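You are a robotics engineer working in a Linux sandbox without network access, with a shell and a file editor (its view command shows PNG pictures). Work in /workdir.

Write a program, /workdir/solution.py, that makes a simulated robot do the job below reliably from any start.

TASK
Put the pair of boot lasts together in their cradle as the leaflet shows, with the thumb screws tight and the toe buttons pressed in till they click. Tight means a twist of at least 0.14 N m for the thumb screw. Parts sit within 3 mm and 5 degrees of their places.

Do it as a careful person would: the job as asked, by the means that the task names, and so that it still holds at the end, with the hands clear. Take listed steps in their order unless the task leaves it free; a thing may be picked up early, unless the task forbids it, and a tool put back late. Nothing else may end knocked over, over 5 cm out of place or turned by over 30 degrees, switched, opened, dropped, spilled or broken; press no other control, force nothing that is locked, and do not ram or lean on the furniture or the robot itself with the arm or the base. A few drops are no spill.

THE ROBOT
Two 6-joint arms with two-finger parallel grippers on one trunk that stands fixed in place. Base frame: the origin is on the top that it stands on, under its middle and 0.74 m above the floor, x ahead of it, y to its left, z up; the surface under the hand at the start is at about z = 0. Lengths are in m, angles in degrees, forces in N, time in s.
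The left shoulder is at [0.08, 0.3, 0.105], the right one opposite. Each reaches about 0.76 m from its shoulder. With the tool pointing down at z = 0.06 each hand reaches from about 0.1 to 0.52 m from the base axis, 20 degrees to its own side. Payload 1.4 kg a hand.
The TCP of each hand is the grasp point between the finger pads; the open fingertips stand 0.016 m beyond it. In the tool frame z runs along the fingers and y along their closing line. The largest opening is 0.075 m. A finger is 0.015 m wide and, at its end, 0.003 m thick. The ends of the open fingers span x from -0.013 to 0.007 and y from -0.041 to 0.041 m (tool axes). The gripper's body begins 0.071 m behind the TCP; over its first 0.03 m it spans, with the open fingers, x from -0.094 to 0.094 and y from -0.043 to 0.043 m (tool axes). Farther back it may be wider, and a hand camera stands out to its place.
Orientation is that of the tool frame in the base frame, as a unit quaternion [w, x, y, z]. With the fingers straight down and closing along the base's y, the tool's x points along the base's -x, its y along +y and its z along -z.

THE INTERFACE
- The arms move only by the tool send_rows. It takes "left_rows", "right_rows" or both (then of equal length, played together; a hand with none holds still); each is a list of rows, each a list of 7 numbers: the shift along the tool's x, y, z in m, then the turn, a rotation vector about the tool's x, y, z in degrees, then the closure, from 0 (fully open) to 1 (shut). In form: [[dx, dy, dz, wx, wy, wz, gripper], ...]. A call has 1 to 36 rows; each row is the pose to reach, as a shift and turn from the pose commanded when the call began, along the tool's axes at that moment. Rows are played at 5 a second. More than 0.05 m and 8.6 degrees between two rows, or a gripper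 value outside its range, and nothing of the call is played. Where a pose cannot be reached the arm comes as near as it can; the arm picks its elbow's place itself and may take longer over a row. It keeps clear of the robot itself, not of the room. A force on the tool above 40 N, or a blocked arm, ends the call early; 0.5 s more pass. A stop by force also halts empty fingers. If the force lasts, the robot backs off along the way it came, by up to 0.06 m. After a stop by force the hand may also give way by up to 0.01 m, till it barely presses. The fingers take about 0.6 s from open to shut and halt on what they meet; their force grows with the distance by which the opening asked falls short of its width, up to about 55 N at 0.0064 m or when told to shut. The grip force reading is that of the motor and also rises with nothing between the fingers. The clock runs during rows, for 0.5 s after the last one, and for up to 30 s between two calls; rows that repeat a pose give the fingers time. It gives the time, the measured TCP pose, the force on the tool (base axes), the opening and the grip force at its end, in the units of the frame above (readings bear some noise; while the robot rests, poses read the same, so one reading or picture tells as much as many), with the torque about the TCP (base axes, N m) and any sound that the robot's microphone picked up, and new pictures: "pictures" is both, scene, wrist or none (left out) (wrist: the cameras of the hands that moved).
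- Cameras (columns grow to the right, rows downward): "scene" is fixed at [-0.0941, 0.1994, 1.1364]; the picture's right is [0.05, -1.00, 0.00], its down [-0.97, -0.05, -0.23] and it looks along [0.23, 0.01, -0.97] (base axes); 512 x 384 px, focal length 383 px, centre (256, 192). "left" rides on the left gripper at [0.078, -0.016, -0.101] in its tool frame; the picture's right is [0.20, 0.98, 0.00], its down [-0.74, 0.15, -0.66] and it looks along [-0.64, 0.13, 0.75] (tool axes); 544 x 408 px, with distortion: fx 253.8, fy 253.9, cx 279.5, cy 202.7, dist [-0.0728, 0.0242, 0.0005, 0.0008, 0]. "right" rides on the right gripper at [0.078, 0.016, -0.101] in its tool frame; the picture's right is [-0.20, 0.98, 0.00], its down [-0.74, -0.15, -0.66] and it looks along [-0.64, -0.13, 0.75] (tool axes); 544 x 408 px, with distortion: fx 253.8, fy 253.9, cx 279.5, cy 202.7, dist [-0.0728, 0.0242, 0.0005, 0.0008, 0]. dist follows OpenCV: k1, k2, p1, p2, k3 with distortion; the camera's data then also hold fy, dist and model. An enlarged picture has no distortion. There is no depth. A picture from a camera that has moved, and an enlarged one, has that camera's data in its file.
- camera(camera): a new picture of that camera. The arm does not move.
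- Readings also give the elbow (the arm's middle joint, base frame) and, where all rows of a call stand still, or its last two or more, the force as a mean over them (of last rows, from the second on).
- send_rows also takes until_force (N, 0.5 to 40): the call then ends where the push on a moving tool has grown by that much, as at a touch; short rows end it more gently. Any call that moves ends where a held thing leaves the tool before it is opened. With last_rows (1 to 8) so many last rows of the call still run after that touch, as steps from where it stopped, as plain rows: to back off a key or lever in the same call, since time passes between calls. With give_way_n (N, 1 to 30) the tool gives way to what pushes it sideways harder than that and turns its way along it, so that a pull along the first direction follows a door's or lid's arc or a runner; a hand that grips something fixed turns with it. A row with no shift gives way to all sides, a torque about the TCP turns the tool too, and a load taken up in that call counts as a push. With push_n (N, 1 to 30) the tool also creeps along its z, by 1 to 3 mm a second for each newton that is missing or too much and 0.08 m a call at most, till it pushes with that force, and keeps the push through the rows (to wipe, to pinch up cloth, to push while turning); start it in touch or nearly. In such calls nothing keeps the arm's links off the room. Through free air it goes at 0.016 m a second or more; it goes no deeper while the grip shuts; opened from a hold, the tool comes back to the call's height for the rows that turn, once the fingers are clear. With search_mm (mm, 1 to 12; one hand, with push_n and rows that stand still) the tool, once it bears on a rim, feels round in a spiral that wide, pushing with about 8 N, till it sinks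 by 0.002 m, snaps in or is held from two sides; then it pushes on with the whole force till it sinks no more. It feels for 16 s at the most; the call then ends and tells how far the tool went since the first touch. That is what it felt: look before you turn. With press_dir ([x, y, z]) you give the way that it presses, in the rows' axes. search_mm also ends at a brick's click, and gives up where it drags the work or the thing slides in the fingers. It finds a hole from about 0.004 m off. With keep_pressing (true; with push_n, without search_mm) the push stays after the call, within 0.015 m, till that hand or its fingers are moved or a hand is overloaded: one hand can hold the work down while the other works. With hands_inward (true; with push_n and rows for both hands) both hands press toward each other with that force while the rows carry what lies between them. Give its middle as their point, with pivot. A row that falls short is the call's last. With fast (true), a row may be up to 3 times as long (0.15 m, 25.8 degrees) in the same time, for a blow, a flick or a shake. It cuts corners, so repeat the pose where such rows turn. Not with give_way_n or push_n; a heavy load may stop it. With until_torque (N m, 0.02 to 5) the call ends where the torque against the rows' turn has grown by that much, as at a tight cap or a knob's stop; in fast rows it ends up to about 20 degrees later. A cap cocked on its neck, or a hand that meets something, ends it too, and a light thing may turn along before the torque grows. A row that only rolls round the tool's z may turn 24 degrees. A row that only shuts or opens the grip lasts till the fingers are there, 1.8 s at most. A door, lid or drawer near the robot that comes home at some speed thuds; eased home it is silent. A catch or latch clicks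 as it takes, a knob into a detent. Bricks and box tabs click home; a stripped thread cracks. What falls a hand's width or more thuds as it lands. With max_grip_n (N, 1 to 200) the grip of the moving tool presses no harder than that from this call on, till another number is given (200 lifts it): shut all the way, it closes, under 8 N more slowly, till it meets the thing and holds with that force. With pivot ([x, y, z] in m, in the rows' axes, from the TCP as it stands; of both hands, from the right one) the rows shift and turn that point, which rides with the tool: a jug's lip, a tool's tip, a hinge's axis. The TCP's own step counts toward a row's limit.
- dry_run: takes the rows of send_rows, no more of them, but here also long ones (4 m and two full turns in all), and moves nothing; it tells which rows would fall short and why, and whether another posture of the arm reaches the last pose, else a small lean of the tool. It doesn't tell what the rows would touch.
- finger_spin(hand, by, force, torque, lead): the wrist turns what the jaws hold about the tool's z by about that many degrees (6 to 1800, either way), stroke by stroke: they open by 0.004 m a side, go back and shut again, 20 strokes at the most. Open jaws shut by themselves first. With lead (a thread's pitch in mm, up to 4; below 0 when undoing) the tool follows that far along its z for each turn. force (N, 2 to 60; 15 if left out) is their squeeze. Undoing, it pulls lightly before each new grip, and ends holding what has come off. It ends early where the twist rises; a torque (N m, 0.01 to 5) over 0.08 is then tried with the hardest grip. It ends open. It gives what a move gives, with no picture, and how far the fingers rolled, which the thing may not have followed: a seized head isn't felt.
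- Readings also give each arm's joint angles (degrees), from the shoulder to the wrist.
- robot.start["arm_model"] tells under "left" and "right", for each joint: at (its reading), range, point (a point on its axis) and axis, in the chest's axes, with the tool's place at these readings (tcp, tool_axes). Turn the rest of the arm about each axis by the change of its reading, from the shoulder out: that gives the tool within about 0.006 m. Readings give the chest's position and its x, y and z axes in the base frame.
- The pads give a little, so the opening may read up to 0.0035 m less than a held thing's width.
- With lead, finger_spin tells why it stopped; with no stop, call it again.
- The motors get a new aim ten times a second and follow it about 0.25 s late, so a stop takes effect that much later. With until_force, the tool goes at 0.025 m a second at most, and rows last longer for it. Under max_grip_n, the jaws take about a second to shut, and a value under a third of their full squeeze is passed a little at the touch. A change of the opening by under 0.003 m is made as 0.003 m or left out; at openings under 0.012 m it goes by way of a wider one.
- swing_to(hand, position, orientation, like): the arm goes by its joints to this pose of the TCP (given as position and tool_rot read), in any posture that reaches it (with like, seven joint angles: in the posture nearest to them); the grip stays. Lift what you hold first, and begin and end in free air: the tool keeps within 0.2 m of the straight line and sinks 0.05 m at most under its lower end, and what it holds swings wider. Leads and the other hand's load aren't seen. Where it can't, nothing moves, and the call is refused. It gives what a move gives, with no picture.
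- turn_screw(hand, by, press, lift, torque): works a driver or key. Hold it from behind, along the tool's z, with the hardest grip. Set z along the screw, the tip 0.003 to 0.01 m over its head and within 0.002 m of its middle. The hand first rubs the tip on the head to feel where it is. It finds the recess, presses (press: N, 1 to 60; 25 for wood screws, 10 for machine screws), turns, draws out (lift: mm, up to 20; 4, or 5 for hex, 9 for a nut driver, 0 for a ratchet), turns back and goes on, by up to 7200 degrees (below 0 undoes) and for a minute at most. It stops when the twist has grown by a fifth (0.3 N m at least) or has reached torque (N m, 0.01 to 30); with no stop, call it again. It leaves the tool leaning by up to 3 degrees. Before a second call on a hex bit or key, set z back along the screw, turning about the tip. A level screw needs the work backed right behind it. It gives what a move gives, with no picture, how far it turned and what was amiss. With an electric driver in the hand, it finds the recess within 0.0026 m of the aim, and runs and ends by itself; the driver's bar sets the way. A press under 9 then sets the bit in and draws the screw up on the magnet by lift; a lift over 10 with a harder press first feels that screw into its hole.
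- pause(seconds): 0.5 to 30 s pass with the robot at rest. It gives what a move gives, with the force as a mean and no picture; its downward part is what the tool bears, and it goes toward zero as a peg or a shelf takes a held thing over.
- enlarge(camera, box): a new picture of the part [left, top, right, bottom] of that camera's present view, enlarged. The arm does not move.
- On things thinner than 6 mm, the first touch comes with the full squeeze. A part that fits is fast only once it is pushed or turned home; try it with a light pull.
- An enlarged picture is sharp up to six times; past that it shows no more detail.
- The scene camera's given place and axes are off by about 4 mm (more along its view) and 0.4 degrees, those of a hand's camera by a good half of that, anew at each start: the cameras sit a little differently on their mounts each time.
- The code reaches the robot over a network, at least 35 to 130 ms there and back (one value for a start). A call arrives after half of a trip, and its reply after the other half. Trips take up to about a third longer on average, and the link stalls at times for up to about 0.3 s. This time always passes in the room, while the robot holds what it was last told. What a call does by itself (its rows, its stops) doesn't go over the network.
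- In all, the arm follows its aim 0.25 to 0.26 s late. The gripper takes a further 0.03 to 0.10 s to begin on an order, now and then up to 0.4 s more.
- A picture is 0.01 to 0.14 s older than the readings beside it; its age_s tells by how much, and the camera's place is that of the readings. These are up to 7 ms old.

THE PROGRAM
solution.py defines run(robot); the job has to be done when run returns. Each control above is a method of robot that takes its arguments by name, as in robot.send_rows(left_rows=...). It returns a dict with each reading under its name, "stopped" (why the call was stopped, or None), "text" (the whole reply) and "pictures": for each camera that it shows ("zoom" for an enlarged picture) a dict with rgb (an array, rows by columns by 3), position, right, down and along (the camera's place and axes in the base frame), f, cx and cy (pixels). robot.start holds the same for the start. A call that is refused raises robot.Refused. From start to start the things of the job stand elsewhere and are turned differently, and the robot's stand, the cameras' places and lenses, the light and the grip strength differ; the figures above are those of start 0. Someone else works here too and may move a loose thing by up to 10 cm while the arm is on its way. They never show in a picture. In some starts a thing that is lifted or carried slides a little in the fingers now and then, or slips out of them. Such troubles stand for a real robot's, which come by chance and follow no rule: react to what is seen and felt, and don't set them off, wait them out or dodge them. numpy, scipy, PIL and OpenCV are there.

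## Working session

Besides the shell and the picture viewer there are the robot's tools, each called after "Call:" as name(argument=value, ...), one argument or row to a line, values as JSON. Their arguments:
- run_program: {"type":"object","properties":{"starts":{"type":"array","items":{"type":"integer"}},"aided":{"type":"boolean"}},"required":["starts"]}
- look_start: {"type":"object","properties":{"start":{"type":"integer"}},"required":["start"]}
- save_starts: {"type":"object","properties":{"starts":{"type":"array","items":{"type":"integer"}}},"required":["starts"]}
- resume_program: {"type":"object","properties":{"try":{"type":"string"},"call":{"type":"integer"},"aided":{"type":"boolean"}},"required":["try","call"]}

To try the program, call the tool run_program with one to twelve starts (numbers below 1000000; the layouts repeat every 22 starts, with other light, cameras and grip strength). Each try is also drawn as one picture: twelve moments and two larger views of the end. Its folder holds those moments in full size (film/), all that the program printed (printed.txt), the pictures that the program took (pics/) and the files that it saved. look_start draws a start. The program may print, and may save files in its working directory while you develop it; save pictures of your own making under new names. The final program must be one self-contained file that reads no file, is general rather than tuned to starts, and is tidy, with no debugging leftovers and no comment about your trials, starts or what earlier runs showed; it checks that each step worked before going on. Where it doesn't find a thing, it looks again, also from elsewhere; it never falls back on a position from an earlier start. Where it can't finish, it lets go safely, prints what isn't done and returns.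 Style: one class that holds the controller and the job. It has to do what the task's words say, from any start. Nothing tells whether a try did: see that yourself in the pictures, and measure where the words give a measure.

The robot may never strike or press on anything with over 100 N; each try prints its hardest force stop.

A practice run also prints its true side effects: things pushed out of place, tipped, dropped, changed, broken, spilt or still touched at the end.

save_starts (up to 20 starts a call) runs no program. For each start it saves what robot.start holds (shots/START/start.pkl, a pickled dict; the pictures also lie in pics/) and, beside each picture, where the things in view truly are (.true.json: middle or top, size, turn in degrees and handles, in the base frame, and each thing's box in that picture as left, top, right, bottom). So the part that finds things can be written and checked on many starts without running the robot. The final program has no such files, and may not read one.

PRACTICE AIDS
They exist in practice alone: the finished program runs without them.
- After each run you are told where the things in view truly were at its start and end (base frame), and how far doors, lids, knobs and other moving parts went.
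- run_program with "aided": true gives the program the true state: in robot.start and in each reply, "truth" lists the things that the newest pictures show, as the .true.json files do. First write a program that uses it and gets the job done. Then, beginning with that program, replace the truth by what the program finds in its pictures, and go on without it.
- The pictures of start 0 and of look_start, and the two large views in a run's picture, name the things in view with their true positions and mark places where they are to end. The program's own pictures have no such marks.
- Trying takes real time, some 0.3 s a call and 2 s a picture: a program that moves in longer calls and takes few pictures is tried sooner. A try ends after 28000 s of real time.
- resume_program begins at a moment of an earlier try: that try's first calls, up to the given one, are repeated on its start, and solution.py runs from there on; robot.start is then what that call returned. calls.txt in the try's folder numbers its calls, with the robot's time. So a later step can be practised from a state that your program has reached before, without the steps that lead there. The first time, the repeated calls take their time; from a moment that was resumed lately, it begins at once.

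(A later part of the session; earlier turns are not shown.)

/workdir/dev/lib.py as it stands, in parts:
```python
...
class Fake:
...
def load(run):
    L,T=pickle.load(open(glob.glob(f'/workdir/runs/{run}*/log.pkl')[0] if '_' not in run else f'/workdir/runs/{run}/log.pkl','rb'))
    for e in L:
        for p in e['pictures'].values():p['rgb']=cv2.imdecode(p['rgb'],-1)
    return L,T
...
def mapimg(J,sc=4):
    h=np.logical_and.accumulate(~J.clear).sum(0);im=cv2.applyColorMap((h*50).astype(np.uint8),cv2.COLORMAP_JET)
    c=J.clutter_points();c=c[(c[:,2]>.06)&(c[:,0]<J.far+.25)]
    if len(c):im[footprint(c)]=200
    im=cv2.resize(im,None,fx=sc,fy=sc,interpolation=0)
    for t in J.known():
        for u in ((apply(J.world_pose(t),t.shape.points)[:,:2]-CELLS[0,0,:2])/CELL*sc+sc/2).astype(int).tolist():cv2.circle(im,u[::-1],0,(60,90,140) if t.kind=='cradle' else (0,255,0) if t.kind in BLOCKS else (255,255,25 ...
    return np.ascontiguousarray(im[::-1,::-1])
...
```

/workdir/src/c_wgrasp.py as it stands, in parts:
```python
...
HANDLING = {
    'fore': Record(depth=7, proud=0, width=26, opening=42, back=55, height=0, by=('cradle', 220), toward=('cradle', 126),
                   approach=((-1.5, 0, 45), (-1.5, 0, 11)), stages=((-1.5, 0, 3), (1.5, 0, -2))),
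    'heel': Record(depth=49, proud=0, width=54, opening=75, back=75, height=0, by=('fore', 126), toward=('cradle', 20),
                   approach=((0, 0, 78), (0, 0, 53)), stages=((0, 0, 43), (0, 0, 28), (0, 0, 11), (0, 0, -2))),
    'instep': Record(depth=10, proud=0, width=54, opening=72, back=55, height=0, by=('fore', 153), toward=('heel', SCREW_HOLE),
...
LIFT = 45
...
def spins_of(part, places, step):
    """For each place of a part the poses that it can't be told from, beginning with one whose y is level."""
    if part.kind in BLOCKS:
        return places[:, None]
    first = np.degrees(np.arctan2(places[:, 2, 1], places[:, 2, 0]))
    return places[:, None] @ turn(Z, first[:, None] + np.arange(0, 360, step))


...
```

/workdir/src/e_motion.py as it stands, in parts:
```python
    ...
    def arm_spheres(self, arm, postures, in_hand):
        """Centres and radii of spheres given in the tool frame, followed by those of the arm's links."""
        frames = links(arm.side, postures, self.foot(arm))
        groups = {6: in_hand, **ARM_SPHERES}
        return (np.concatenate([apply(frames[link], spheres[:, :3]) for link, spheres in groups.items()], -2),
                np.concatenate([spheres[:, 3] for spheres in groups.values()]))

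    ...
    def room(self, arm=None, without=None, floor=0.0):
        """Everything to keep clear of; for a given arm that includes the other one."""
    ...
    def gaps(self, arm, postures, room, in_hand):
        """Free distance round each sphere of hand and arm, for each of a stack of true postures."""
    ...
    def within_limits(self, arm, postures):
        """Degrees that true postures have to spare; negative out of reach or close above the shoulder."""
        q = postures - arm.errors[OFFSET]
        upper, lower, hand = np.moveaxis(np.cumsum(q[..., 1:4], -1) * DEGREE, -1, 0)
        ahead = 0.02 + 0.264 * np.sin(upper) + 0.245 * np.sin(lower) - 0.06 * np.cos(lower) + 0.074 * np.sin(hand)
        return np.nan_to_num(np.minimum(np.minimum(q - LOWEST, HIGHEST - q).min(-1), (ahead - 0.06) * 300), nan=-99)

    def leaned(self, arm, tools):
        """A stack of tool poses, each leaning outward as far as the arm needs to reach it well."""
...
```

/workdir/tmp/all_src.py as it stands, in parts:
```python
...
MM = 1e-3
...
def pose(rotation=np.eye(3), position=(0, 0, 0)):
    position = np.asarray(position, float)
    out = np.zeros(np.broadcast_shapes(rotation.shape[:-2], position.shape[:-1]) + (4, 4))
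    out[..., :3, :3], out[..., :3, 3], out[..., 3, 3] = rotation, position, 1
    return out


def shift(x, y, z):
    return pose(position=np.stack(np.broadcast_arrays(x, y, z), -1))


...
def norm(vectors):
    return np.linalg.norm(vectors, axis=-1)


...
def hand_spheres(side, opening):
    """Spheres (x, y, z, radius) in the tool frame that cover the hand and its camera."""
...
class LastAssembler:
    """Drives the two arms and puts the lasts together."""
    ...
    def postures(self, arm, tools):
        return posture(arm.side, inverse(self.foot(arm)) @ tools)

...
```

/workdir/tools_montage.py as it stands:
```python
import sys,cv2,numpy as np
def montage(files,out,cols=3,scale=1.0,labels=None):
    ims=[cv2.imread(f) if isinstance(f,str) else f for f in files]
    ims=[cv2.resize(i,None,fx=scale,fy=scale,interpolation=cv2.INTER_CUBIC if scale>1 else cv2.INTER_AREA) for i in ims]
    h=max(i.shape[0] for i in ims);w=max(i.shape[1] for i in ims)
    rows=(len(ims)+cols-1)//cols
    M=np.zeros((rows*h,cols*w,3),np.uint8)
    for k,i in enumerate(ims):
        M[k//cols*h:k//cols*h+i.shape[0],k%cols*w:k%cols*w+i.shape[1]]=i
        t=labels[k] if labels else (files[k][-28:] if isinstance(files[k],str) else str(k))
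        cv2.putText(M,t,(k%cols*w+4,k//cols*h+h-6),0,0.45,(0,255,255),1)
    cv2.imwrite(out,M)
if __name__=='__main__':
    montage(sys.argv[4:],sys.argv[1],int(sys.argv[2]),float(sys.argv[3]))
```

```bash
cd /workdir/dev; cat >> lib.py <<'E'
def loadJ(path):
    J=LastAssembler(Fake(pickle.load(open('/workdir/shots/0/start.pkl','rb'))));fresh=J.parts;J.__dict__.update(pickle.load(open('/workdir/runs/'+path,'rb')))
    for p,f in zip(J.parts,fresh):p.shape,p.grasps,p.dislikes=f.shape,f.grasps,f.dislikes
    return J
def angs(T):return 'tilt %d roll %d'%(np.degrees(np.arctan2(T[2,0],-T[2,2])),np.degrees(np.arcsin(T[2,1])))
def why(J,p,n=6,tools=None,rise=LIFT,arms=None):
    h=HANDLING[p.kind];room=J.room(without=p)
    if tools is None:tools=(spins_of(p,p.pose[None],15)[0][:,None]@p.grasps).reshape(-1,4,4)
    tools=tools[tools[:,2,2]<-.2]
    for arm in arms or J.arms:
        sp=hand_spheres(arm.side,h.opening*MM);needed=.5*MM+.035*np.r_[norm(sp[:,:3]-[0,0,.012]),[.3]*9]
        q=np.stack([J.postures(arm,t) for t in (tools,J.leaned(arm,tools@shift(0,0,-h.back*MM)),J.leaned(arm,shift(0,0,rise*MM)@tools))],1);s=J.within_limits(arm,q)
        ok=np.flatnonzero(s.min(1)>-8)
        if not len(ok):print(arm.name,'unreachable');continue
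        g=J.gaps(arm,q[ok],room,sp)-needed
        for j in np.argsort(-np.minimum(g.min((1,2))*1000,(s[ok].min(1)-3)))[:n]:
            k,i=np.unravel_index(g[j].argmin(),g[j].shape);c=J.arm_spheres(arm,q[ok[j],k],sp)[0][i]
            print(arm.name[0],angs(tools[ok[j]]),q[ok[j],0].round(),'spare',s[ok[j]].round(),'slack %.1f'%(g[j].min()*1000),'way',k,(sp[i]*1000).round() if i<len(sp) else 'link%d'%(i-len(sp)),'at',(c*1000).round(),'vs',(room.tree.data[room.tree.query(c)[1]]*1000).round())
E
cat > t9.py <<'E'
from lib import *
J=loadJ(sys.argv[1]);print('wall',J.wall)
for i in eval(sys.argv[2]):
    p=J.parts[i];print(p.name,p.pose is not None and (p.pose[:3,3]*1000).round(),p.pose is not None and p.pose[:3,2].round(2))
    if p.pose is not None:why(J,p)
cv2.imwrite('/workdir/tmp/map.png',mapimg(J,5))
E
export OMP_NUM_THREADS=1 OPENBLAS_NUM_THREADS=1; python3 t9.py 015_start6/J_239.pkl '[5,6,7,8,9]'
```

```text
wall 0.7900000000000014
right instep [470. 671.  -0.] [-0.  0.  1.]
l tilt 22 roll -10 [-51.  55.  52.  59.  70.  99.] spare [18. 20. 18.] slack -1.9 way 0 [-15. -40.   2.   4.] at [489. 709.  35.] vs [486. 706.  35.]
l tilt -15 roll 10 [-40.  68.  19.  78.  80. -70.] spare [11. 20. 16.] slack -2.8 way 0 [ -1.  44. -20.   8.] at [497. 703.  63.] vs [502. 706.  58.]
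l tilt -22 roll 10 [-42.  59.  39.  65.  72. -72.] spare [24. 14. 26.] slack -2.9 way 0 [ 1. 42. -8.  6.] at [497. 704.  43.] vs [494. 706.  47.]
l tilt 15 roll -10 [-49.  56.  48.  63.  77. 101.] spare [17. 16. 13.] slack -3.0 way 0 [-12. -42.  -8.   6.] at [489. 708.  48.] vs [494. 706.  47.]
l tilt 15 roll -10 [-49.  56.  49.  62.  77. 101.] spare [17. 18. 15.] slack -3.0 way 0 [ -1. -44. -20.   8.] at [495. 704.  56.] vs [502. 706.  58.]
l tilt 0 roll -10 [-44.  61.  33.  75.  93. 105.] spare [12. 12. 12.] slack -3.0 way 0 [-12. -42.  -8.   6.] at [492. 706.  52.] vs [494. 706.  47.]
right unreachable
left screw [305. 753.  11.] [-0.99 -0.09  0.15]
l tilt -6 roll 14 [-56.  48.  60.  56.  94. -55.] spare [32. 25. 22.] slack -4.2 way 0 [ -4. -28. -34.  11.] at [307. 713.  51.] vs [312. 706.  54.]
l tilt -13 roll 14 [-58.  43.  70.  47.  87. -57.] spare [41. 35. 32.] slack -4.7 way 0 [-28. -28. -34.  11.] at [324. 714.  52.] vs [320. 706.  54.]
l tilt -13 roll 14 [-58.  44.  70.  47.  87. -57.] spare [42. 35. 32.] slack -4.7 way 0 [  5. -19.  14.   2.] at [303. 736.  -2.] vs [304. 722.   6.]
l tilt -6 roll 14 [-56.  48.  60.  56.  94. -55.] spare [32. 26. 22.] slack -5.1 way 0 [ -4. -28. -34.  11.] at [307. 714.  49.] vs [312. 714.  42.]
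l tilt -13 roll 14 [-58.  43.  69.  48.  87. -57.] spare [41. 35. 31.] slack -5.3 way 0 [-28. -28. -34.  11.] at [324. 713.  54.] vs [320. 706.  54.]
l tilt -13 roll 14 [-58.  43.  69.  48.  87. -57.] spare [40. 34. 31.] slack -5.5 way 0 [-28. -28. -34.  11.] at [324. 713.  56.] vs [320. 706.  54.]
right unreachable
right screw [86. 93. 12.] [ 0.92 -0.36  0.14]
l tilt 0 roll 0 [  95.  -14.  139.   54.   90. -106.] spare [13. 13. 13.] slack 8.4 way 0 [ -2. -19.  14.   2.] at [ 90. 112.  12.] vs [ 90. 200.   3.]
l tilt 0 roll 0 [ 73.  -4. 131.  53.  90.  52.] spare [36. 25. 25.] slack 8.4 way 0 [  5. -19.  14.   2.] at [76. 77. 12.] vs [32. 32. 11.]
l tilt 6 roll 0 [ 69.   1. 128.  56.  85.  48.] spare [33. 22. 22.] slack 8.0 way 0 [-2. 19. 14.  2.] at [ 97. 110.  11.] vs [ 96. 200.   3.]
l tilt 8 roll 0 [102. -15. 142.  52.  98. -99.] spare [20. 21. 19.] slack 8.0 way 0 [ -2. -19.  14.   2.] at [ 90. 112.  11.] vs [ 90. 200.   3.]
l tilt -8 roll 0 [ 78.  -9. 134.  50.  97.  57.] spare [38. 27. 27.] slack 7.9 way 0 [ 5. 19. 14.  2.] at [ 90. 112.  11.] vs [ 90. 200.   3.]
l tilt 14 roll 0 [ 66.   7. 124.  59.  80.  43.] spare [29. 19. 19.] slack 7.6 way 0 [ -2. -19.  14.   2.] at [83. 74. 11.] vs [32. 32. 11.]
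r tilt 0 roll 0 [ 92.  34.  83.  63.  90. -66.] spare [25. 15. 15.] slack 8.4 way 0 [ -2. -19.  14.   2.] at [ 90. 112.  12.] vs [ 90. 200.   3.]
r tilt 0 roll 0 [ 80.  28.  92.  60.  90. 101.] spare [20. 19. 19.] slack 8.4 way 0 [  5. -19.  14.   2.] at [76. 77. 12.] vs [32. 32. 11.]
r tilt 6 roll 0 [76. 27. 95. 56. 82. 98.] spare [23. 22. 22.] slack 8.0 way 0 [-2. 19. 14.  2.] at [ 97. 110.  11.] vs [ 96. 200.   3.]
r tilt -6 roll 0 [ 89.  31.  87.  60.  83. -69.] spare [28. 19. 19.] slack 8.0 way 0 [ 5. 19. 14.  2.] at [83. 74. 11.] vs [32. 32. 11.]
r tilt 8 roll 0 [ 95.  38.  79.  67.  97. -63.] spare [21. 11. 11.] slack 8.0 way 0 [ -2. -19.  14.   2.] at [ 90. 112.  11.] vs [ 90. 200.   3.]
r tilt -8 roll 0 [ 83.  29.  89.  63.  97. 105.] spare [16. 15. 15.] slack 7.9 way 0 [  5. -19.  14.   2.] at [76. 77. 11.] vs [32. 32. 11.]
left thimble [374.  10.  38.] [-0.01  0.01  1.  ]
l tilt -23 roll 0 [ 42.  24.  93.  42.  81. -21.] spare [47. 39. 37.] slack 29.0 way 0 link3 at [205. 172. 377.] vs [ 78. 282. 135.]
l tilt -23 roll 0 [ 41.  24.  93.  41.  81. -21.] spare [47. 39. 37.] slack 29.0 way 0 link3 at [206. 172. 377.] vs [ 78. 282. 135.]
l tilt -30 roll 0 [ 42.  17. 104.  28.  86.  -6.] spare [61. 53. 51.] slack 29.0 way 0 link3 at [184. 189. 382.] vs [ 72. 288. 141.]
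l tilt -30 roll 0 [ 42.  17. 105.  27.  86.  -6.] spare [61. 54. 51.] slack 29.0 way 0 link3 at [185. 188. 382.] vs [ 72. 288. 141.]
l tilt -45 roll 0 [ 34.  14. 115.  16.  59. -36.] spare [58. 56. 58.] slack 29.0 way 0 link3 at [188. 215. 378.] vs [ 72. 288. 141.]
l tilt -30 roll 0 [ 42.  17. 104.  28.  86.  -6.] spare [60. 53. 50.] slack 29.0 way 0 link3 at [183. 190. 383.] vs [ 72. 288. 141.]
r tilt -36 roll 0 [ 36.  27.  92.  43.  57. -58.] spare [45. 35. 35.] slack 29.0 way 0 link3 at [ 223. -178.  375.] vs [  78. -282.  135.]
r tilt -22 roll 0 [ 43.  29.  86.  45.  80. -25.] spare [42. 35. 33.] slack 29.0 way 0 link3 at [ 210. -155.  375.] vs [  78. -282.  135.]
r tilt -36 roll 0 [ 38.  22. 101.  30.  63. -41.] spare [57. 49. 47.] slack 29.0 way 0 link3 at [ 204. -185.  380.] vs [  78. -282.  135.]
r tilt -29 roll 0 [ 42.  23.  97.  34.  76. -25.] spare [54. 46. 44.] slack 29.0 way 0 link3 at [ 198. -173.  381.] vs [  78. -282.  135.]
r tilt -29 roll 0 [ 42.  23.  97.  34.  76. -25.] spare [54. 47. 44.] slack 29.0 way 0 link3 at [ 199. -172.  380.] vs [  78. -282.  135.]
r tilt -22 roll 0 [ 44.  28.  88.  42.  86. -10.] spare [45. 38. 36.] slack 29.0 way 0 link3 at [ 206. -154.  376.] vs [  78. -282.  135.]
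right thimble [423. 756.  38.] [0. 0. 1.]
l tilt -52 roll 0 [-44.  42.  77.  18. 122.  28.] spare [55. 53. 55.] slack 17.1 way 2 [-80.  26. -48.  10.] at [397. 759. 186.] vs [400. 794.  54.]
l tilt -52 roll 0 [-44.  42.  77.  18. 122.  28.] spare [55. 53. 55.] slack 15.9 way 0 [-80.  26. -48.  10.] at [397. 760. 139.] vs [400. 794.  54.]
l tilt -52 roll 0 [-44.  42.  77.  17. 122.  28.] spare [55. 53. 55.] slack 14.9 way 0 [-80.  26. -48.  10.] at [397. 761. 137.] vs [400. 794.  54.]
l tilt -52 roll 0 [-44.  43.  76.  17. 122.  28.] spare [55. 53. 55.] slack 12.5 way 2 [-80.  26. -48.  10.] at [397. 763. 180.] vs [400. 794.  54.]
l tilt -52 roll 0 [-47.  37.  86.   8. 109.  15.] spare [68. 67. 68.] slack 10.4 way 0 [-80.  26. -48.  10.] at [399. 765. 140.] vs [400. 794.  54.]
l tilt -52 roll 0 [-47.  38.  85.   8. 109.  15.] spare [68. 67. 68.] slack 9.2 way 0 [-80.  26. -48.  10.] at [399. 767. 139.] vs [400. 794.  54.]
right unreachable
```

View /workdir/tmp/map.png

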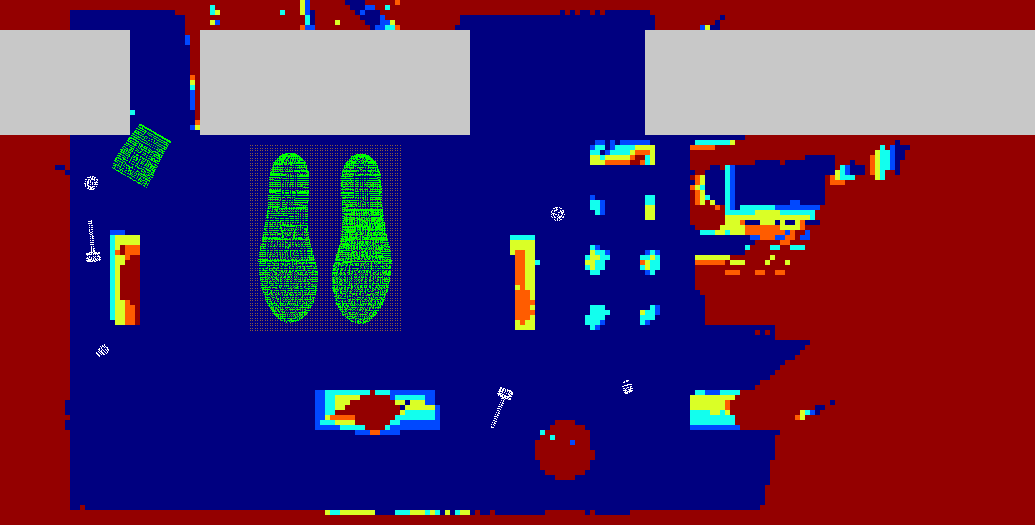

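```bash
cd /workdir; ls; wc -l src/*.py dev/*.py; ls runs | tail -20
```

```text
__pycache__
dev
kin_test.py
pics
runs
shots
solution.py
src
start0
tmp
tools_montage.py
   176 src/a_kin.py
   255 src/b_shapes.py
   285 src/c_vision.py
    77 src/c_wgrasp.py
   225 src/d_state.py
   196 src/e_motion.py
   374 src/f_search.py
   107 src/g_plan.py
   182 src/h_handle.py
    57 src/i_job.py
    47 dev/base.py
    19 dev/cal1.py
    38 dev/cal2.py
    44 dev/cal3.py
    20 dev/data.py
     7 dev/e.py
    12 dev/e1.py
    21 dev/e2.py
    29 dev/e3.py
    25 dev/e4.py
    38 dev/e5.py
    15 dev/e6.py
    12 dev/ed.py
    76 dev/fit1.py
    54 dev/kin.py
    12 dev/lay.py
    91 dev/lib.py
    26 dev/mock.py
    42 dev/rec.py
   100 dev/shapes.py
    13 dev/show.py
     8 dev/t.py
    26 dev/t2.py
    31 dev/t3.py
    23 dev/t4.py
    19 dev/t5.py
     9 dev/t6.py
    41 dev/t7.py
    23 dev/t8.py
     6 dev/t9.py
     3 dev/tm.py
    19 dev/tm2.py
    12 dev/v.py
    88 dev/vis0.py
    30 dev/x1.py
    18 dev/x2.py
     8 dev/x3.py
     5 dev/x4.py
  3044 total
005_start8
006_start10
006_start11
006_start8
007_start4
008_start10
008_start12
008_start8
009_start11
009_start4
010_start11
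011_start13
011_start16
011_start7
011_start8
012_start16
013_start11
014_start11
014_start6
015_start6
```

```bash
cd /workdir; cat src/a_kin.py src/b_shapes.py
```

```text
"""Assemble a pair of boot lasts in their cradle.

The hand cameras find the parts by fitting edge models to the pictures. The same fits feed a Kalman filter that
learns how the arms truly stand, so that every grasp and every fit is aimed by sight. Lengths are in metres and
joint angles in degrees, except in the tables of shapes, which are in millimetres. Poses are 4 x 4 matrices.
"""
from types import SimpleNamespace as Record

import cv2
import numpy as np
from scipy.spatial import cKDTree
from scipy.spatial.transform import Rotation

MM = 1e-3
DEGREE = np.pi / 180

# ---------------------------------------------------------------------------------------------------- geometry

X, Y, Z = range(3)


def pose(rotation=np.eye(3), position=(0, 0, 0)):
    position = np.asarray(position, float)
    out = np.zeros(np.broadcast_shapes(rotation.shape[:-2], position.shape[:-1]) + (4, 4))
    out[..., :3, :3], out[..., :3, 3], out[..., 3, 3] = rotation, position, 1
    return out


def shift(x, y, z):
    return pose(position=np.stack(np.broadcast_arrays(x, y, z), -1))


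def turn(axis, degrees):
    angle = np.radians(np.asarray(degrees, float))
    i, j = (axis + 1) % 3, (axis + 2) % 3
    out = np.zeros(angle.shape + (4, 4))
    out[..., axis, axis] = out[..., 3, 3] = 1
    out[..., i, i] = out[..., j, j] = np.cos(angle)
    out[..., j, i], out[..., i, j] = np.sin(angle), -np.sin(angle)
    return out


def inverse(frame):
    back = np.swapaxes(frame[..., :3, :3], -1, -2)
    return pose(back, -(back @ frame[..., :3, 3:])[..., 0])


def apply(frame, points):
    """Points (n x 3) carried by one pose, or by each of a stack of poses."""
    return points @ np.swapaxes(frame[..., :3, :3], -1, -2) + frame[..., None, :3, 3]


def norm(vectors):
    return np.linalg.norm(vectors, axis=-1)


def unit(vectors):
    return vectors / (norm(vectors)[..., None] + 1e-15)


def rotation_vector(frame):
    return Rotation.from_matrix(frame[..., :3, :3]).as_rotvec()


def from_twist(twist):
    return pose(Rotation.from_rotvec(twist[..., 3:]).as_matrix(), twist[..., :3])


def to_twist(frame):
    return np.concatenate([frame[..., :3, 3], rotation_vector(frame)], -1)


def twist_map(frame):
    """The matrix that takes a small twist given in a frame to the twist in that frame's parent."""
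    out = np.kron(np.eye(2), frame[:3, :3])
    out[:3, 3:] = np.cross(frame[:3, 3], frame[:3, :3].T).T
    return out


def blend(start, end, shares):
    """Poses on the straight way from one pose to another."""
    return start @ from_twist(np.multiply.outer(shares, to_twist(inverse(start) @ end)))


def level(frame, height):
    """The upright pose at that height with the same place and heading."""
    return shift(*frame[:2, 3], height) @ turn(Z, np.degrees(np.arctan2(frame[1, 0], frame[0, 0])))


def spread(lengths, angles):
    """Covariance of a twist from its standard deviations in millimetres and degrees."""
    return np.diag(np.r_[np.broadcast_to(lengths, 3) * MM, np.broadcast_to(angles, 3) * DEGREE] ** 2)


def grid(*axes):
    return np.stack(np.meshgrid(*axes, indexing='ij'), -1).reshape(-1, len(axes))


def thin(points, cell):
    """One point for each cube of the given size."""
    keys = np.round(points / cell).astype(np.int64) @ [1 << 40, 1 << 20, 1]
    return points[np.unique(keys, return_index=True)[1]]


# -------------------------------------------------------------------------------------------------- the robot

SIDES = {'left': 1, 'right': -1}
LOWEST = np.array([-148., -88, 2, -88, 2, -118])
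HIGHEST = np.array([173., 118, 175, 88, 178, 118])
DOWN = np.diag([-1., 1, -1, 1])
WRIST_TO_TCP = np.array([0.044, 0, 0.1663])
FULL_OPENING = 0.075


def shoulder(side):
    return np.array([0.06, 0.3 * side, 0.105])


def links(side, q, foot=np.eye(4)):
    """Frames of the six links, each at its joint, and of the tool; q may be a stack of postures."""
    q = np.asarray(q, float)
    steps = (shift(*shoulder(side)) @ turn(Z, -side * q[..., 0]), shift(0.02, 0, 0) @ turn(Y, q[..., 1]),
             shift(0, 0, 0.264) @ turn(Y, q[..., 2] - 90), shift(0.245, 0, 0.06) @ turn(Y, q[..., 3] - 90),
             shift(0, 0, -0.074) @ turn(X, side * (q[..., 4] - 90)), turn(Z, side * q[..., 5]),
             DOWN @ shift(*WRIST_TO_TCP))
    frames = [foot @ steps[0]]
    for step in steps[1:]:
        frames.append(frames[-1] @ step)
    return frames


def tool_pose(side, q, foot=np.eye(4)):
    return links(side, q, foot)[-1]


def joint_lines(side, frames):
    """A point on each joint's axis, and that axis."""
    axes = [sign * frame[..., :3, axis] for frame, axis, sign in zip(frames, (Z, Y, Y, Y, X, Z),
                                                                   (-side, 1, 1, 1, side, side))]
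    return np.stack([frame[..., :3, 3] for frame in frames[:6]], -2), np.stack(axes, -2)


def weight_torques(side, q):
    """Rough torque of the arm's own weight about each joint, in N m."""
    frames = links(side, q)
    points, axes = joint_lines(side, frames)
    masses = np.array([0, 1.3, 1.0, 0.45, 0.4, 0.6])
    ends = np.concatenate([points[..., 1:, :], apply(frames[5], np.array([[0, 0, -0.14]]))], -2)
    beyond = np.triu(np.ones((6, 6))) * masses
    levers = beyond @ ((points + ends) / 2) - beyond.sum(1)[:, None] * points
    return np.sum(axes * np.cross(levers, [0, 0, -9.81]), -1)


def posture(side, tool):
    """Joint angles, elbow up, for a tool pose or a stack of them; NaN where the arm is too short."""
    wrist = tool[..., :3, 3] - tool[..., :3, :3] @ WRIST_TO_TCP - shoulder(side)
    yaw = np.degrees(np.arctan2(wrist[..., 1], wrist[..., 0]))
    local = turn(Z, -yaw) @ tool @ DOWN
    roll = np.degrees(np.arcsin(np.clip(-local[..., 1, 2], -1, 1)))
    pitch = np.arctan2(local[..., 0, 2], local[..., 2, 2])
    spin = np.degrees(np.arctan2(local[..., 1, 0], local[..., 1, 1]))
    out = np.hypot(wrist[..., 0], wrist[..., 1]) - 0.02 + 0.074 * np.sin(pitch)
    up = wrist[..., 2] + 0.074 * np.cos(pitch)
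    upper, lower, span = 0.264, np.hypot(0.245, 0.06), np.hypot(out, up)
    with np.errstate(invalid='ignore'):
        lean = np.arctan2(out, up) - np.arccos((upper ** 2 + span ** 2 - lower ** 2) / (2 * upper * span))
        bend = np.pi + np.arctan2(0.06, 0.245) - np.arccos((upper ** 2 + lower ** 2 - span ** 2) / (2 * upper * lower))
    return np.stack([-side * yaw, lean / DEGREE, bend / DEGREE, (pitch - lean - bend) / DEGREE + 180,
                     90 + side * roll, side * spin], -1)


def camera_mount(side):
    along = unit(np.array([-0.6433, 0.1333 * side, 0.7539]))
    right = np.array([0.2028 * side, 0.9792, 0])
    right = unit(right - along * (right @ along))
    return pose(np.c_[right, np.cross(along, right), along], [0.078, -0.0163 * side, -0.1005])


# ----------------------------------------------------------------------------------------------------- shapes

# Cross-sections of the left last: distance from the heel, height, then the left and the right flank at LEVELS.
LEVELS = np.array([0, 0.07, 0.18, 0.32, 0.48, 0.64, 0.78, 0.9, 0.97, 1])
SECTIONS = np.array("""
      0.0 45.9    4.2   4.3   4.4   4.3   4.0   3.5   3.0   2.5   2.1   1.9
                 -4.2  -4.3  -4.3  -4.2  -3.8  -3.3  -2.8  -2.3  -2.0  -1.7
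      3.8 77.4   12.8  13.4  13.8  13.6  12.5  10.8   9.1   7.5   6.5   5.9
                -12.6 -13.3 -13.7 -13.4 -12.3 -10.7  -9.0  -7.4  -6.4  -5.9
     15.0 98.0   23.1  24.4  25.0  24.5  22.9  20.1  17.1  14.3  12.3  11.1
                -23.0 -24.3 -25.0 -24.5 -22.8 -20.0 -17.0 -14.3 -12.3 -11.1
     35.0 98.0   28.5  30.4  31.2  30.6  28.4  25.0  21.1  17.7  15.3  13.8
                -28.3 -30.2 -31.0 -30.4 -28.2 -24.8 -21.0 -17.6 -15.2 -13.7
     60.6 98.0   29.3  31.2  32.1  31.4  29.2  25.7  21.8  18.2  15.8  14.2
                -28.4 -30.3 -31.0 -30.4 -28.1 -24.7 -21.1 -17.7 -15.4 -13.7
     88.2 98.0   30.3  32.4  33.3  32.8  30.3  26.7  22.5  19.0  16.5  14.7
                -27.4 -29.3 -30.1 -29.7 -27.5 -24.1 -20.4 -17.2 -14.9 -13.3
    103.3 98.0   32.6  34.3  35.4  34.9  32.4  28.3  24.1  20.2  17.5  15.7
                -27.1 -28.8 -30.1 -29.7 -27.5 -23.8 -20.1 -16.8 -14.6 -13.3
    115.1 97.9   34.4  36.5  37.3  36.5  34.0  29.9  25.4  21.4  18.5  16.6
                -27.2 -29.3 -30.1 -29.6 -27.5 -24.2 -20.5 -17.2 -14.9 -13.3
    137.0 84.7   38.7  40.6  41.1  40.4  37.9  34.4  29.3  24.3  20.4  17.9
                -30.6 -32.5 -33.0 -32.4 -30.4 -27.6 -23.4 -19.3 -16.2 -14.2
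    155.1 72.8   43.1  44.8  45.3  44.4  41.8  37.8  32.8  26.6  21.2  17.7
                -36.1 -37.6 -38.1 -37.4 -35.3 -31.9 -27.5 -22.0 -17.3 -14.4
    171.2 61.9   45.1  46.6  47.1  46.3  43.9  40.1  34.7  27.2  20.1  15.3
                -41.1 -42.6 -42.9 -42.2 -40.0 -36.5 -31.7 -24.7 -18.2 -13.8
    190.6 49.3   44.1  45.5  45.9  45.3  43.1  39.8  34.4  26.6  18.8  14.0
                -45.4 -46.7 -47.0 -46.3 -44.0 -40.3 -34.9 -27.5 -20.0 -15.6
    215.5 39.2   40.3  41.5  41.9  41.3  39.5  36.4  31.8  24.9  17.9  13.8
                -44.1 -45.5 -45.9 -45.2 -43.1 -39.7 -34.7 -27.5 -20.2 -15.8
    240.2 33.3   31.7  32.7  33.0  32.6  31.1  28.7  25.2  19.8  14.4  11.2
                -38.6 -39.6 -40.0 -39.4 -37.6 -34.6 -30.5 -24.4 -18.3 -14.5
    257.3 28.7   20.8  21.6  21.8  21.6  20.6  18.8  16.4  12.5   8.5   6.2
                -28.9 -29.6 -29.7 -29.3 -28.0 -25.7 -22.5 -17.8 -13.2 -10.3
    267.1 22.0   10.8  11.1  11.3  11.2  10.6   9.7   8.4   6.4   4.3   3.2
                -16.9 -17.2 -17.2 -16.9 -16.0 -14.5 -12.7  -9.9  -7.2  -5.5
    270.3 16.3    3.5   3.4   3.3   3.1   2.9   2.6   2.1   1.6   1.1   0.9
                 -5.5  -5.3  -4.9  -4.5  -4.0  -3.3  -2.4  -1.3  -0.4   0.2
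""".split(), float).reshape(-1, 22)
DECK, CROWN, WALL, SLOT, JOINT, STEP = 50, 98, 88.2, 115, 137, 171.2
BORE, SCREW_HOLE, DOWEL, SOCKET, SOCKET_FLOOR = 37, 101, (153.3, 1.9), 220.3, 34.3

# Where each part's origin lies in the finished last.
ORIGINS = {'fore': (192, 0, 0), 'heel': (66, 0, 0), 'instep': (126, 0, DECK), 'screw': (SCREW_HOLE, 0, CROWN + 6),
           'thimble': (BORE, 0, CROWN + 4), 'button': (SOCKET, 0, SOCKET_FLOOR + 6)}
BLOCKS = ('fore', 'heel', 'instep')

# The cradle: half its length and width, its heights, one pocket's outline and where a last's heel lies in it.
PLATE, PLATE_TOP, POCKET_FLOOR = np.array([148, 120]), 12, 5
POCKET = np.array([
    (-135.3, 52), (-131.5, 39.5), (-122, 27), (-104.5, 17), (-80, 11.3), (-55, 10), (-35, 14.3), (-20, 18.7),
    (-2, 23.7), (20, 26.7), (48, 26.7), (75, 26), (100, 25.7), (120.5, 31.7), (132, 43), (136, 52.5), (136, 63),
    (132, 72.5), (120.5, 83.5), (100, 89.5), (75, 90.5), (48, 91.7), (20, 95.7), (-2, 99.5), (-20, 103.3),
    (-35, 105.3), (-55, 104.3), (-80, 100.3), (-104.5, 91.5), (-122, 80), (-131.5, 70), (-135.3, 62)])
HEEL_IN_CRADLE = (135.3, 58)

# Turned parts: radius and height from the tip up, with the origin in the middle of the head.
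PROFILES = {'screw': [(2.2, -59), (2.9, -58), (2.9, -6), (10.2, -6), (11, -5.2), (11, 5), (10, 6)],
            'thimble': [(6, -38), (7, -37), (7, -4), (10.5, -4), (10.5, 3.3), (9.8, 4)],
            'button': [(2.8, -13), (3.8, -12), (3.8, -6), (7, -6), (7, 4), (5, 6)]}
THIMBLE_BORE = 5.2


def circle(x, y, z, radius, corners=20):
    angles = np.arange(corners) * 2 * np.pi / corners
    return np.c_[x + radius * np.cos(angles), y + radius * np.sin(angles), np.broadcast_to(z, corners)]


def rectangle(x0, x1, y0, y1, z):
    return np.array([(x0, y0, z), (x1, y0, z), (x1, y1, z), (x0, y1, z)], float)


def closed(line):
    return np.r_[line, line[:1]]


def flank(along, side, low=0.0, high=CROWN):
    row = np.array([np.interp(along, SECTIONS[:, 0], column) for column in SECTIONS.T])
    heights = low + LEVELS * (min(high, row[1]) - low)
    widths = np.interp(heights, LEVELS * row[1], row[2:12] if side > 0 else row[12:])
    return np.c_[np.full(len(LEVELS), along), widths, heights]


def loft(stations, low=0.0, high=CROWN):
    return np.array([np.r_[flank(along, 1, low, high), flank(along, -1, low, high)[::-1]] for along in stations])


def ridges(rings, columns=(0, 9, 10, 19)):
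    return [rings[:, column] for column in columns]


def heel_model():
    back, front = loft(SECTIONS[:6, 0]), loft([WALL, SLOT], high=DECK)
    skins = [back, front]
    lines = ridges(back, (0, 19)) + ridges(back[2:], (9, 10)) + ridges(front) + [
        back[2, 9:11], back[0, [0, 19]], closed(loft([WALL], DECK)[0]), closed(circle(BORE, 0, CROWN, 7.4)),
        closed(circle(SCREW_HOLE, 0, DECK, 3.3, 12)), closed(rectangle(SLOT, SLOT, -13.5, 13.5, DECK)[1:3])]
    for side in (1, -1):
        outer = [flank(along, side, high=DECK) for along in (SLOT, JOINT)]
        cheek = np.array([np.r_[edge, edge[::-1] * [1, 0, 1] + [0, side * width, 0]]
                          for edge, width in zip(outer, (13.5, 7.95))])
        skins.append(cheek)
        lines += ridges(cheek) + [closed(cheek[1]), cheek[0, [10, 19]]]
    return skins, lines


def instep_model():
    body = loft([WALL + 0.1, *SECTIONS[6:10, 0], STEP - 0.5], low=DECK)
    return [body], ridges(body, (0, 19)) + ridges(body[:3], (9, 10)) + [
        closed(body[0]), closed(body[-1]), closed(circle(SCREW_HOLE, 0, CROWN, 3.6, 12))]


def fore_model():
    deck, toe = loft([JOINT + 0.1, SECTIONS[9, 0], STEP], high=DECK), loft(SECTIONS[10:, 0])
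    tenon = np.array([[(JOINT, neck, z), (end, wide, z), (end, -wide, z), (JOINT, -neck, z)] for z, end, neck, wide in
                      ((0, 115.1, 7.5, 13), (44.3, 115.1, 7.5, 13), (48.9, 116.9, 5.7, 10.8))])
    dowel = np.array([circle(*DOWEL, z, radius, 10) for z, radius in ((DECK, 3.2), (56.3, 3.2), (59.9, 2.2))])
    rim = circle(SOCKET, 0, 0, 11)
    rim[:, 2] = np.interp(rim[:, 0], SECTIONS[:, 0], SECTIONS[:, 1]) + 0.6
    return [deck, toe, tenon, dowel], ridges(deck) + ridges(toe, (0, 19)) + ridges(tenon, range(4)) + [
        closed(deck[0]), toe[-1, [0, 19]], closed(loft([STEP], DECK)[0]), tenon[0], tenon[2], closed(dowel[2]),
        closed(rim)]


def turned_model(kind):
    body = np.array([circle(0, 0, z, radius) for radius, z in PROFILES[kind]])
    rims = (0, 3, -1)
    bore = [closed(circle(0, 0, body[-1, 0, 2], THIMBLE_BORE))] if kind == 'thimble' else []
    return [body], [closed(body[i]) for i in rims] + bore


def triangles_of(rings):
    """Outward triangles of a closed skin over a stack of rings."""
    after = np.roll(rings, -1, 1)
    faces = [np.stack([rings[:-1], after[:-1], after[1:]], -2), np.stack([rings[:-1], after[1:], rings[1:]], -2)]
    for cap in (rings[0, ::-1], rings[-1]):
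        faces.append(np.stack([np.broadcast_to(cap[0], cap[2:].shape), cap[1:-1], cap[2:]], -2))
    faces = np.concatenate([face.reshape(-1, 3, 3) for face in faces])
    return faces if np.linalg.det(faces - rings.mean((0, 1))).sum() > 0 else faces[:, ::-1]


def normals_of(triangles):
    return unit(np.cross(triangles[:, 1] - triangles[:, 0], triangles[:, 2] - triangles[:, 0]))


def segments_of(lines):
    return np.concatenate([np.stack([line[:-1], line[1:]], 1) for line in lines])


def surface_points(triangles, cell):
    weights = grid(np.linspace(0, 1, 16), np.linspace(0, 1, 16))
    weights = np.c_[weights, 1 - weights.sum(1)][weights.sum(1) < 1.001]
    return thin((weights @ triangles).reshape(-1, 3), cell)


def solid(skins, lines):
    """A shape with its triangles, its sharp edges, and its smooth edges with the normals on either side."""
    smooth, between = [], []
    for rings in skins:
        count = (len(rings) - 1) * rings.shape[1]
        facing = normals_of(triangles_of(rings))
        facing = unit(facing[:count] + facing[count:2 * count]).reshape(len(rings) - 1, -1, 3)
        smooth += [np.stack([rings[:-1], rings[1:]], -2), np.stack([rings[1:-1], np.roll(rings[1:-1], -1, 1)], -2)]
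        between += [np.stack([facing, np.roll(facing, 1, 1)], -2), np.stack([facing[:-1], facing[1:]], -2)]
    triangles = np.concatenate([triangles_of(rings) for rings in skins])
    points = surface_points(triangles, 3.5 * MM)
    return Record(triangles=triangles, sharp=segments_of(lines), points=points, sparse=thin(points, 12 * MM),
                  smooth=np.concatenate([edges.reshape(-1, 2, 3) for edges in smooth]),
                  between=np.concatenate([pairs.reshape(-1, 2, 3) for pairs in between]))


def part_shape(kind, side=1):
    """The shape of a part; a block of the last has its origin in the middle of its sole and x toward the toe."""
    if kind in PROFILES:
        (skins, lines), origin = turned_model(kind), 0
    else:
        skins, lines = {'heel': heel_model, 'fore': fore_model, 'instep': instep_model}[kind]()
        origin = ORIGINS[kind]
    return solid(*([(piece - origin) * [MM, side * MM, MM] for piece in pieces] for pieces in (skins, lines)))


def cradle_relief():
    """Heights of the cradle's half, millimetre by millimetre, with a border of table."""
    relief = np.full((PLATE[1] + 2, 2 * PLATE[0] + 3), PLATE_TOP, np.uint8)
    relief[-1] = relief[:, [0, -1]] = 0
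    return cv2.fillPoly(relief, [np.int32(np.round(POCKET + [PLATE[0] + 1, 0]))], POCKET_FLOOR) * MM


RELIEF = cradle_relief()


def cradle_heights(places):
    """Height of the cradle or the table at places given in the cradle's frame."""
    rows, columns = np.abs(places[..., 1]) / MM + 0.5, places[..., 0] / MM + PLATE[0] + 1.5
    return RELIEF[np.minimum(rows.astype(int), len(RELIEF) - 1), columns.astype(int).clip(0, RELIEF.shape[1] - 1)]


def cradle_shape():
    (x, y), top = PLATE * MM, PLATE_TOP * MM
    slab = np.array([rectangle(-x, x, -y, y, z) for z in (0, POCKET_FLOOR * MM)])
    rims = [rectangle(-x, x, -y, y, top)]
    rims += [np.c_[POCKET[::-side] * [MM, side * MM], np.full(len(POCKET), top)] for side in (1, -1)]
    upper = segments_of([closed(rim) for rim in rims])
    lower = upper.copy()
    lower[:4, :, 2], lower[4:, :, 2] = 0, POCKET_FLOOR * MM
    places = grid(np.linspace(-x, x, 75), np.linspace(-y, y, 61))
    points = np.c_[places, cradle_heights(places)]
    return Record(triangles=triangles_of(slab), upper=upper, lower=lower, points=points, sparse=thin(points, 0.02),
                  outward=unit(np.cross(upper[:, 1] - upper[:, 0], [0, 0, 1])))


def gripper_triangles(opening):
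    """The fingers and the gripper's body in the tool frame, as far as they block the hand's camera."""
    half = opening / MM / 2
    finger = np.array([rectangle(back, front, half - 0.5, half + thickness, z) for z, back, front, thickness in (
        (17, -5, 8, 4), (-14, -40, 9, 14), (-45, -80, 10, 24), (-71, -92, 10, 29))])
    body = np.array([rectangle(-92, 18, -half - 38, half + 38, z) for z in (-70, -100)])
    return np.concatenate([triangles_of(rings * MM) for rings in (finger, finger * [1, -1, 1], body)])


def hand_spheres(side, opening):
    """Spheres (x, y, z, radius) in the tool frame that cover the hand and its camera."""
    half = opening / MM / 2
    rows = ((14, 2, (-2, 1.5, 5)), (9, 3, (4, -2, -8)), (2, 4, (3, -6, -15)), (-8, 6, (1, -12, -24)),
            (-20, 8, (-1, -18, -36)), (-34, 11, (-4, -28, -52)), (-48, 10, (-80,)), (-58, 14, (-7, -40, -76)))
    fingers = [(x, sign * (half + radius), z, radius) for z, radius, xs in rows for x in xs for sign in (1, -1)]
    body = [(x, y, -86, 22) for x in (-12, -44, -74) for y in (-25, 25)]
    return np.array(fingers + body + [(-44, 0, -120, 37), (85, -16 * side, -108, 21), (40, -8 * side, -115, 14)]) * MM


# Spheres that stand for the blocks where they may hide something.
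BULK = {'heel': np.array([(-30, 0, 30, 38), (-10, 0, 70, 36), (35, 0, 25, 38)]) * MM,
        'fore': np.array([(-25, 0, 18, 44), (25, 0, 8, 42)]) * MM, 'instep': np.array([(-8, 0, 14, 38)]) * MM}

# Spheres that cover the upper arm, the forearm and the wrist, by link.
ARM_SPHERES = {1: np.array([(0, 0, z, 44) for z in (140, 200, 264)]) * MM,
               2: np.array([(x, 0, 60, radius) for x, radius in ((45, 45), (115, 33), (180, 33), (245, 42))]) * MM,
               3: np.array([(0, 0, -74, 40), (52, 0, -65, 36)]) * MM}


def sphere_points(spheres):
    directions = unit(grid(*[np.linspace(-1, 1, 6)] * 3))
    return thin((spheres[:, None, :3] + spheres[:, None, 3:] * directions).reshape(-1, 3), 8 * MM)


def stand_points():
    """The feet of the two arms and the camera post between them."""
    spheres = [(-0.27 * z, 0, z, 0.022) for z in np.arange(0.1, 0.7, 0.025)]
    spheres += [(0, 0, z, 0.047) for z in (0, 0.025, 0.05, 0.07)]
    spheres += [(0.06, 0.3 * side, z, 0.04) for side in (1, -1) for z in (0, 0.025, 0.05, 0.08, 0.105)]
    plates = [grid(np.linspace(0.024, 0.096, 13), side * np.linspace(0.2, 0.4, 34), [0.003]) for side in (1, -1)]
    return np.concatenate([sphere_points(np.array(spheres))] + plates)
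```

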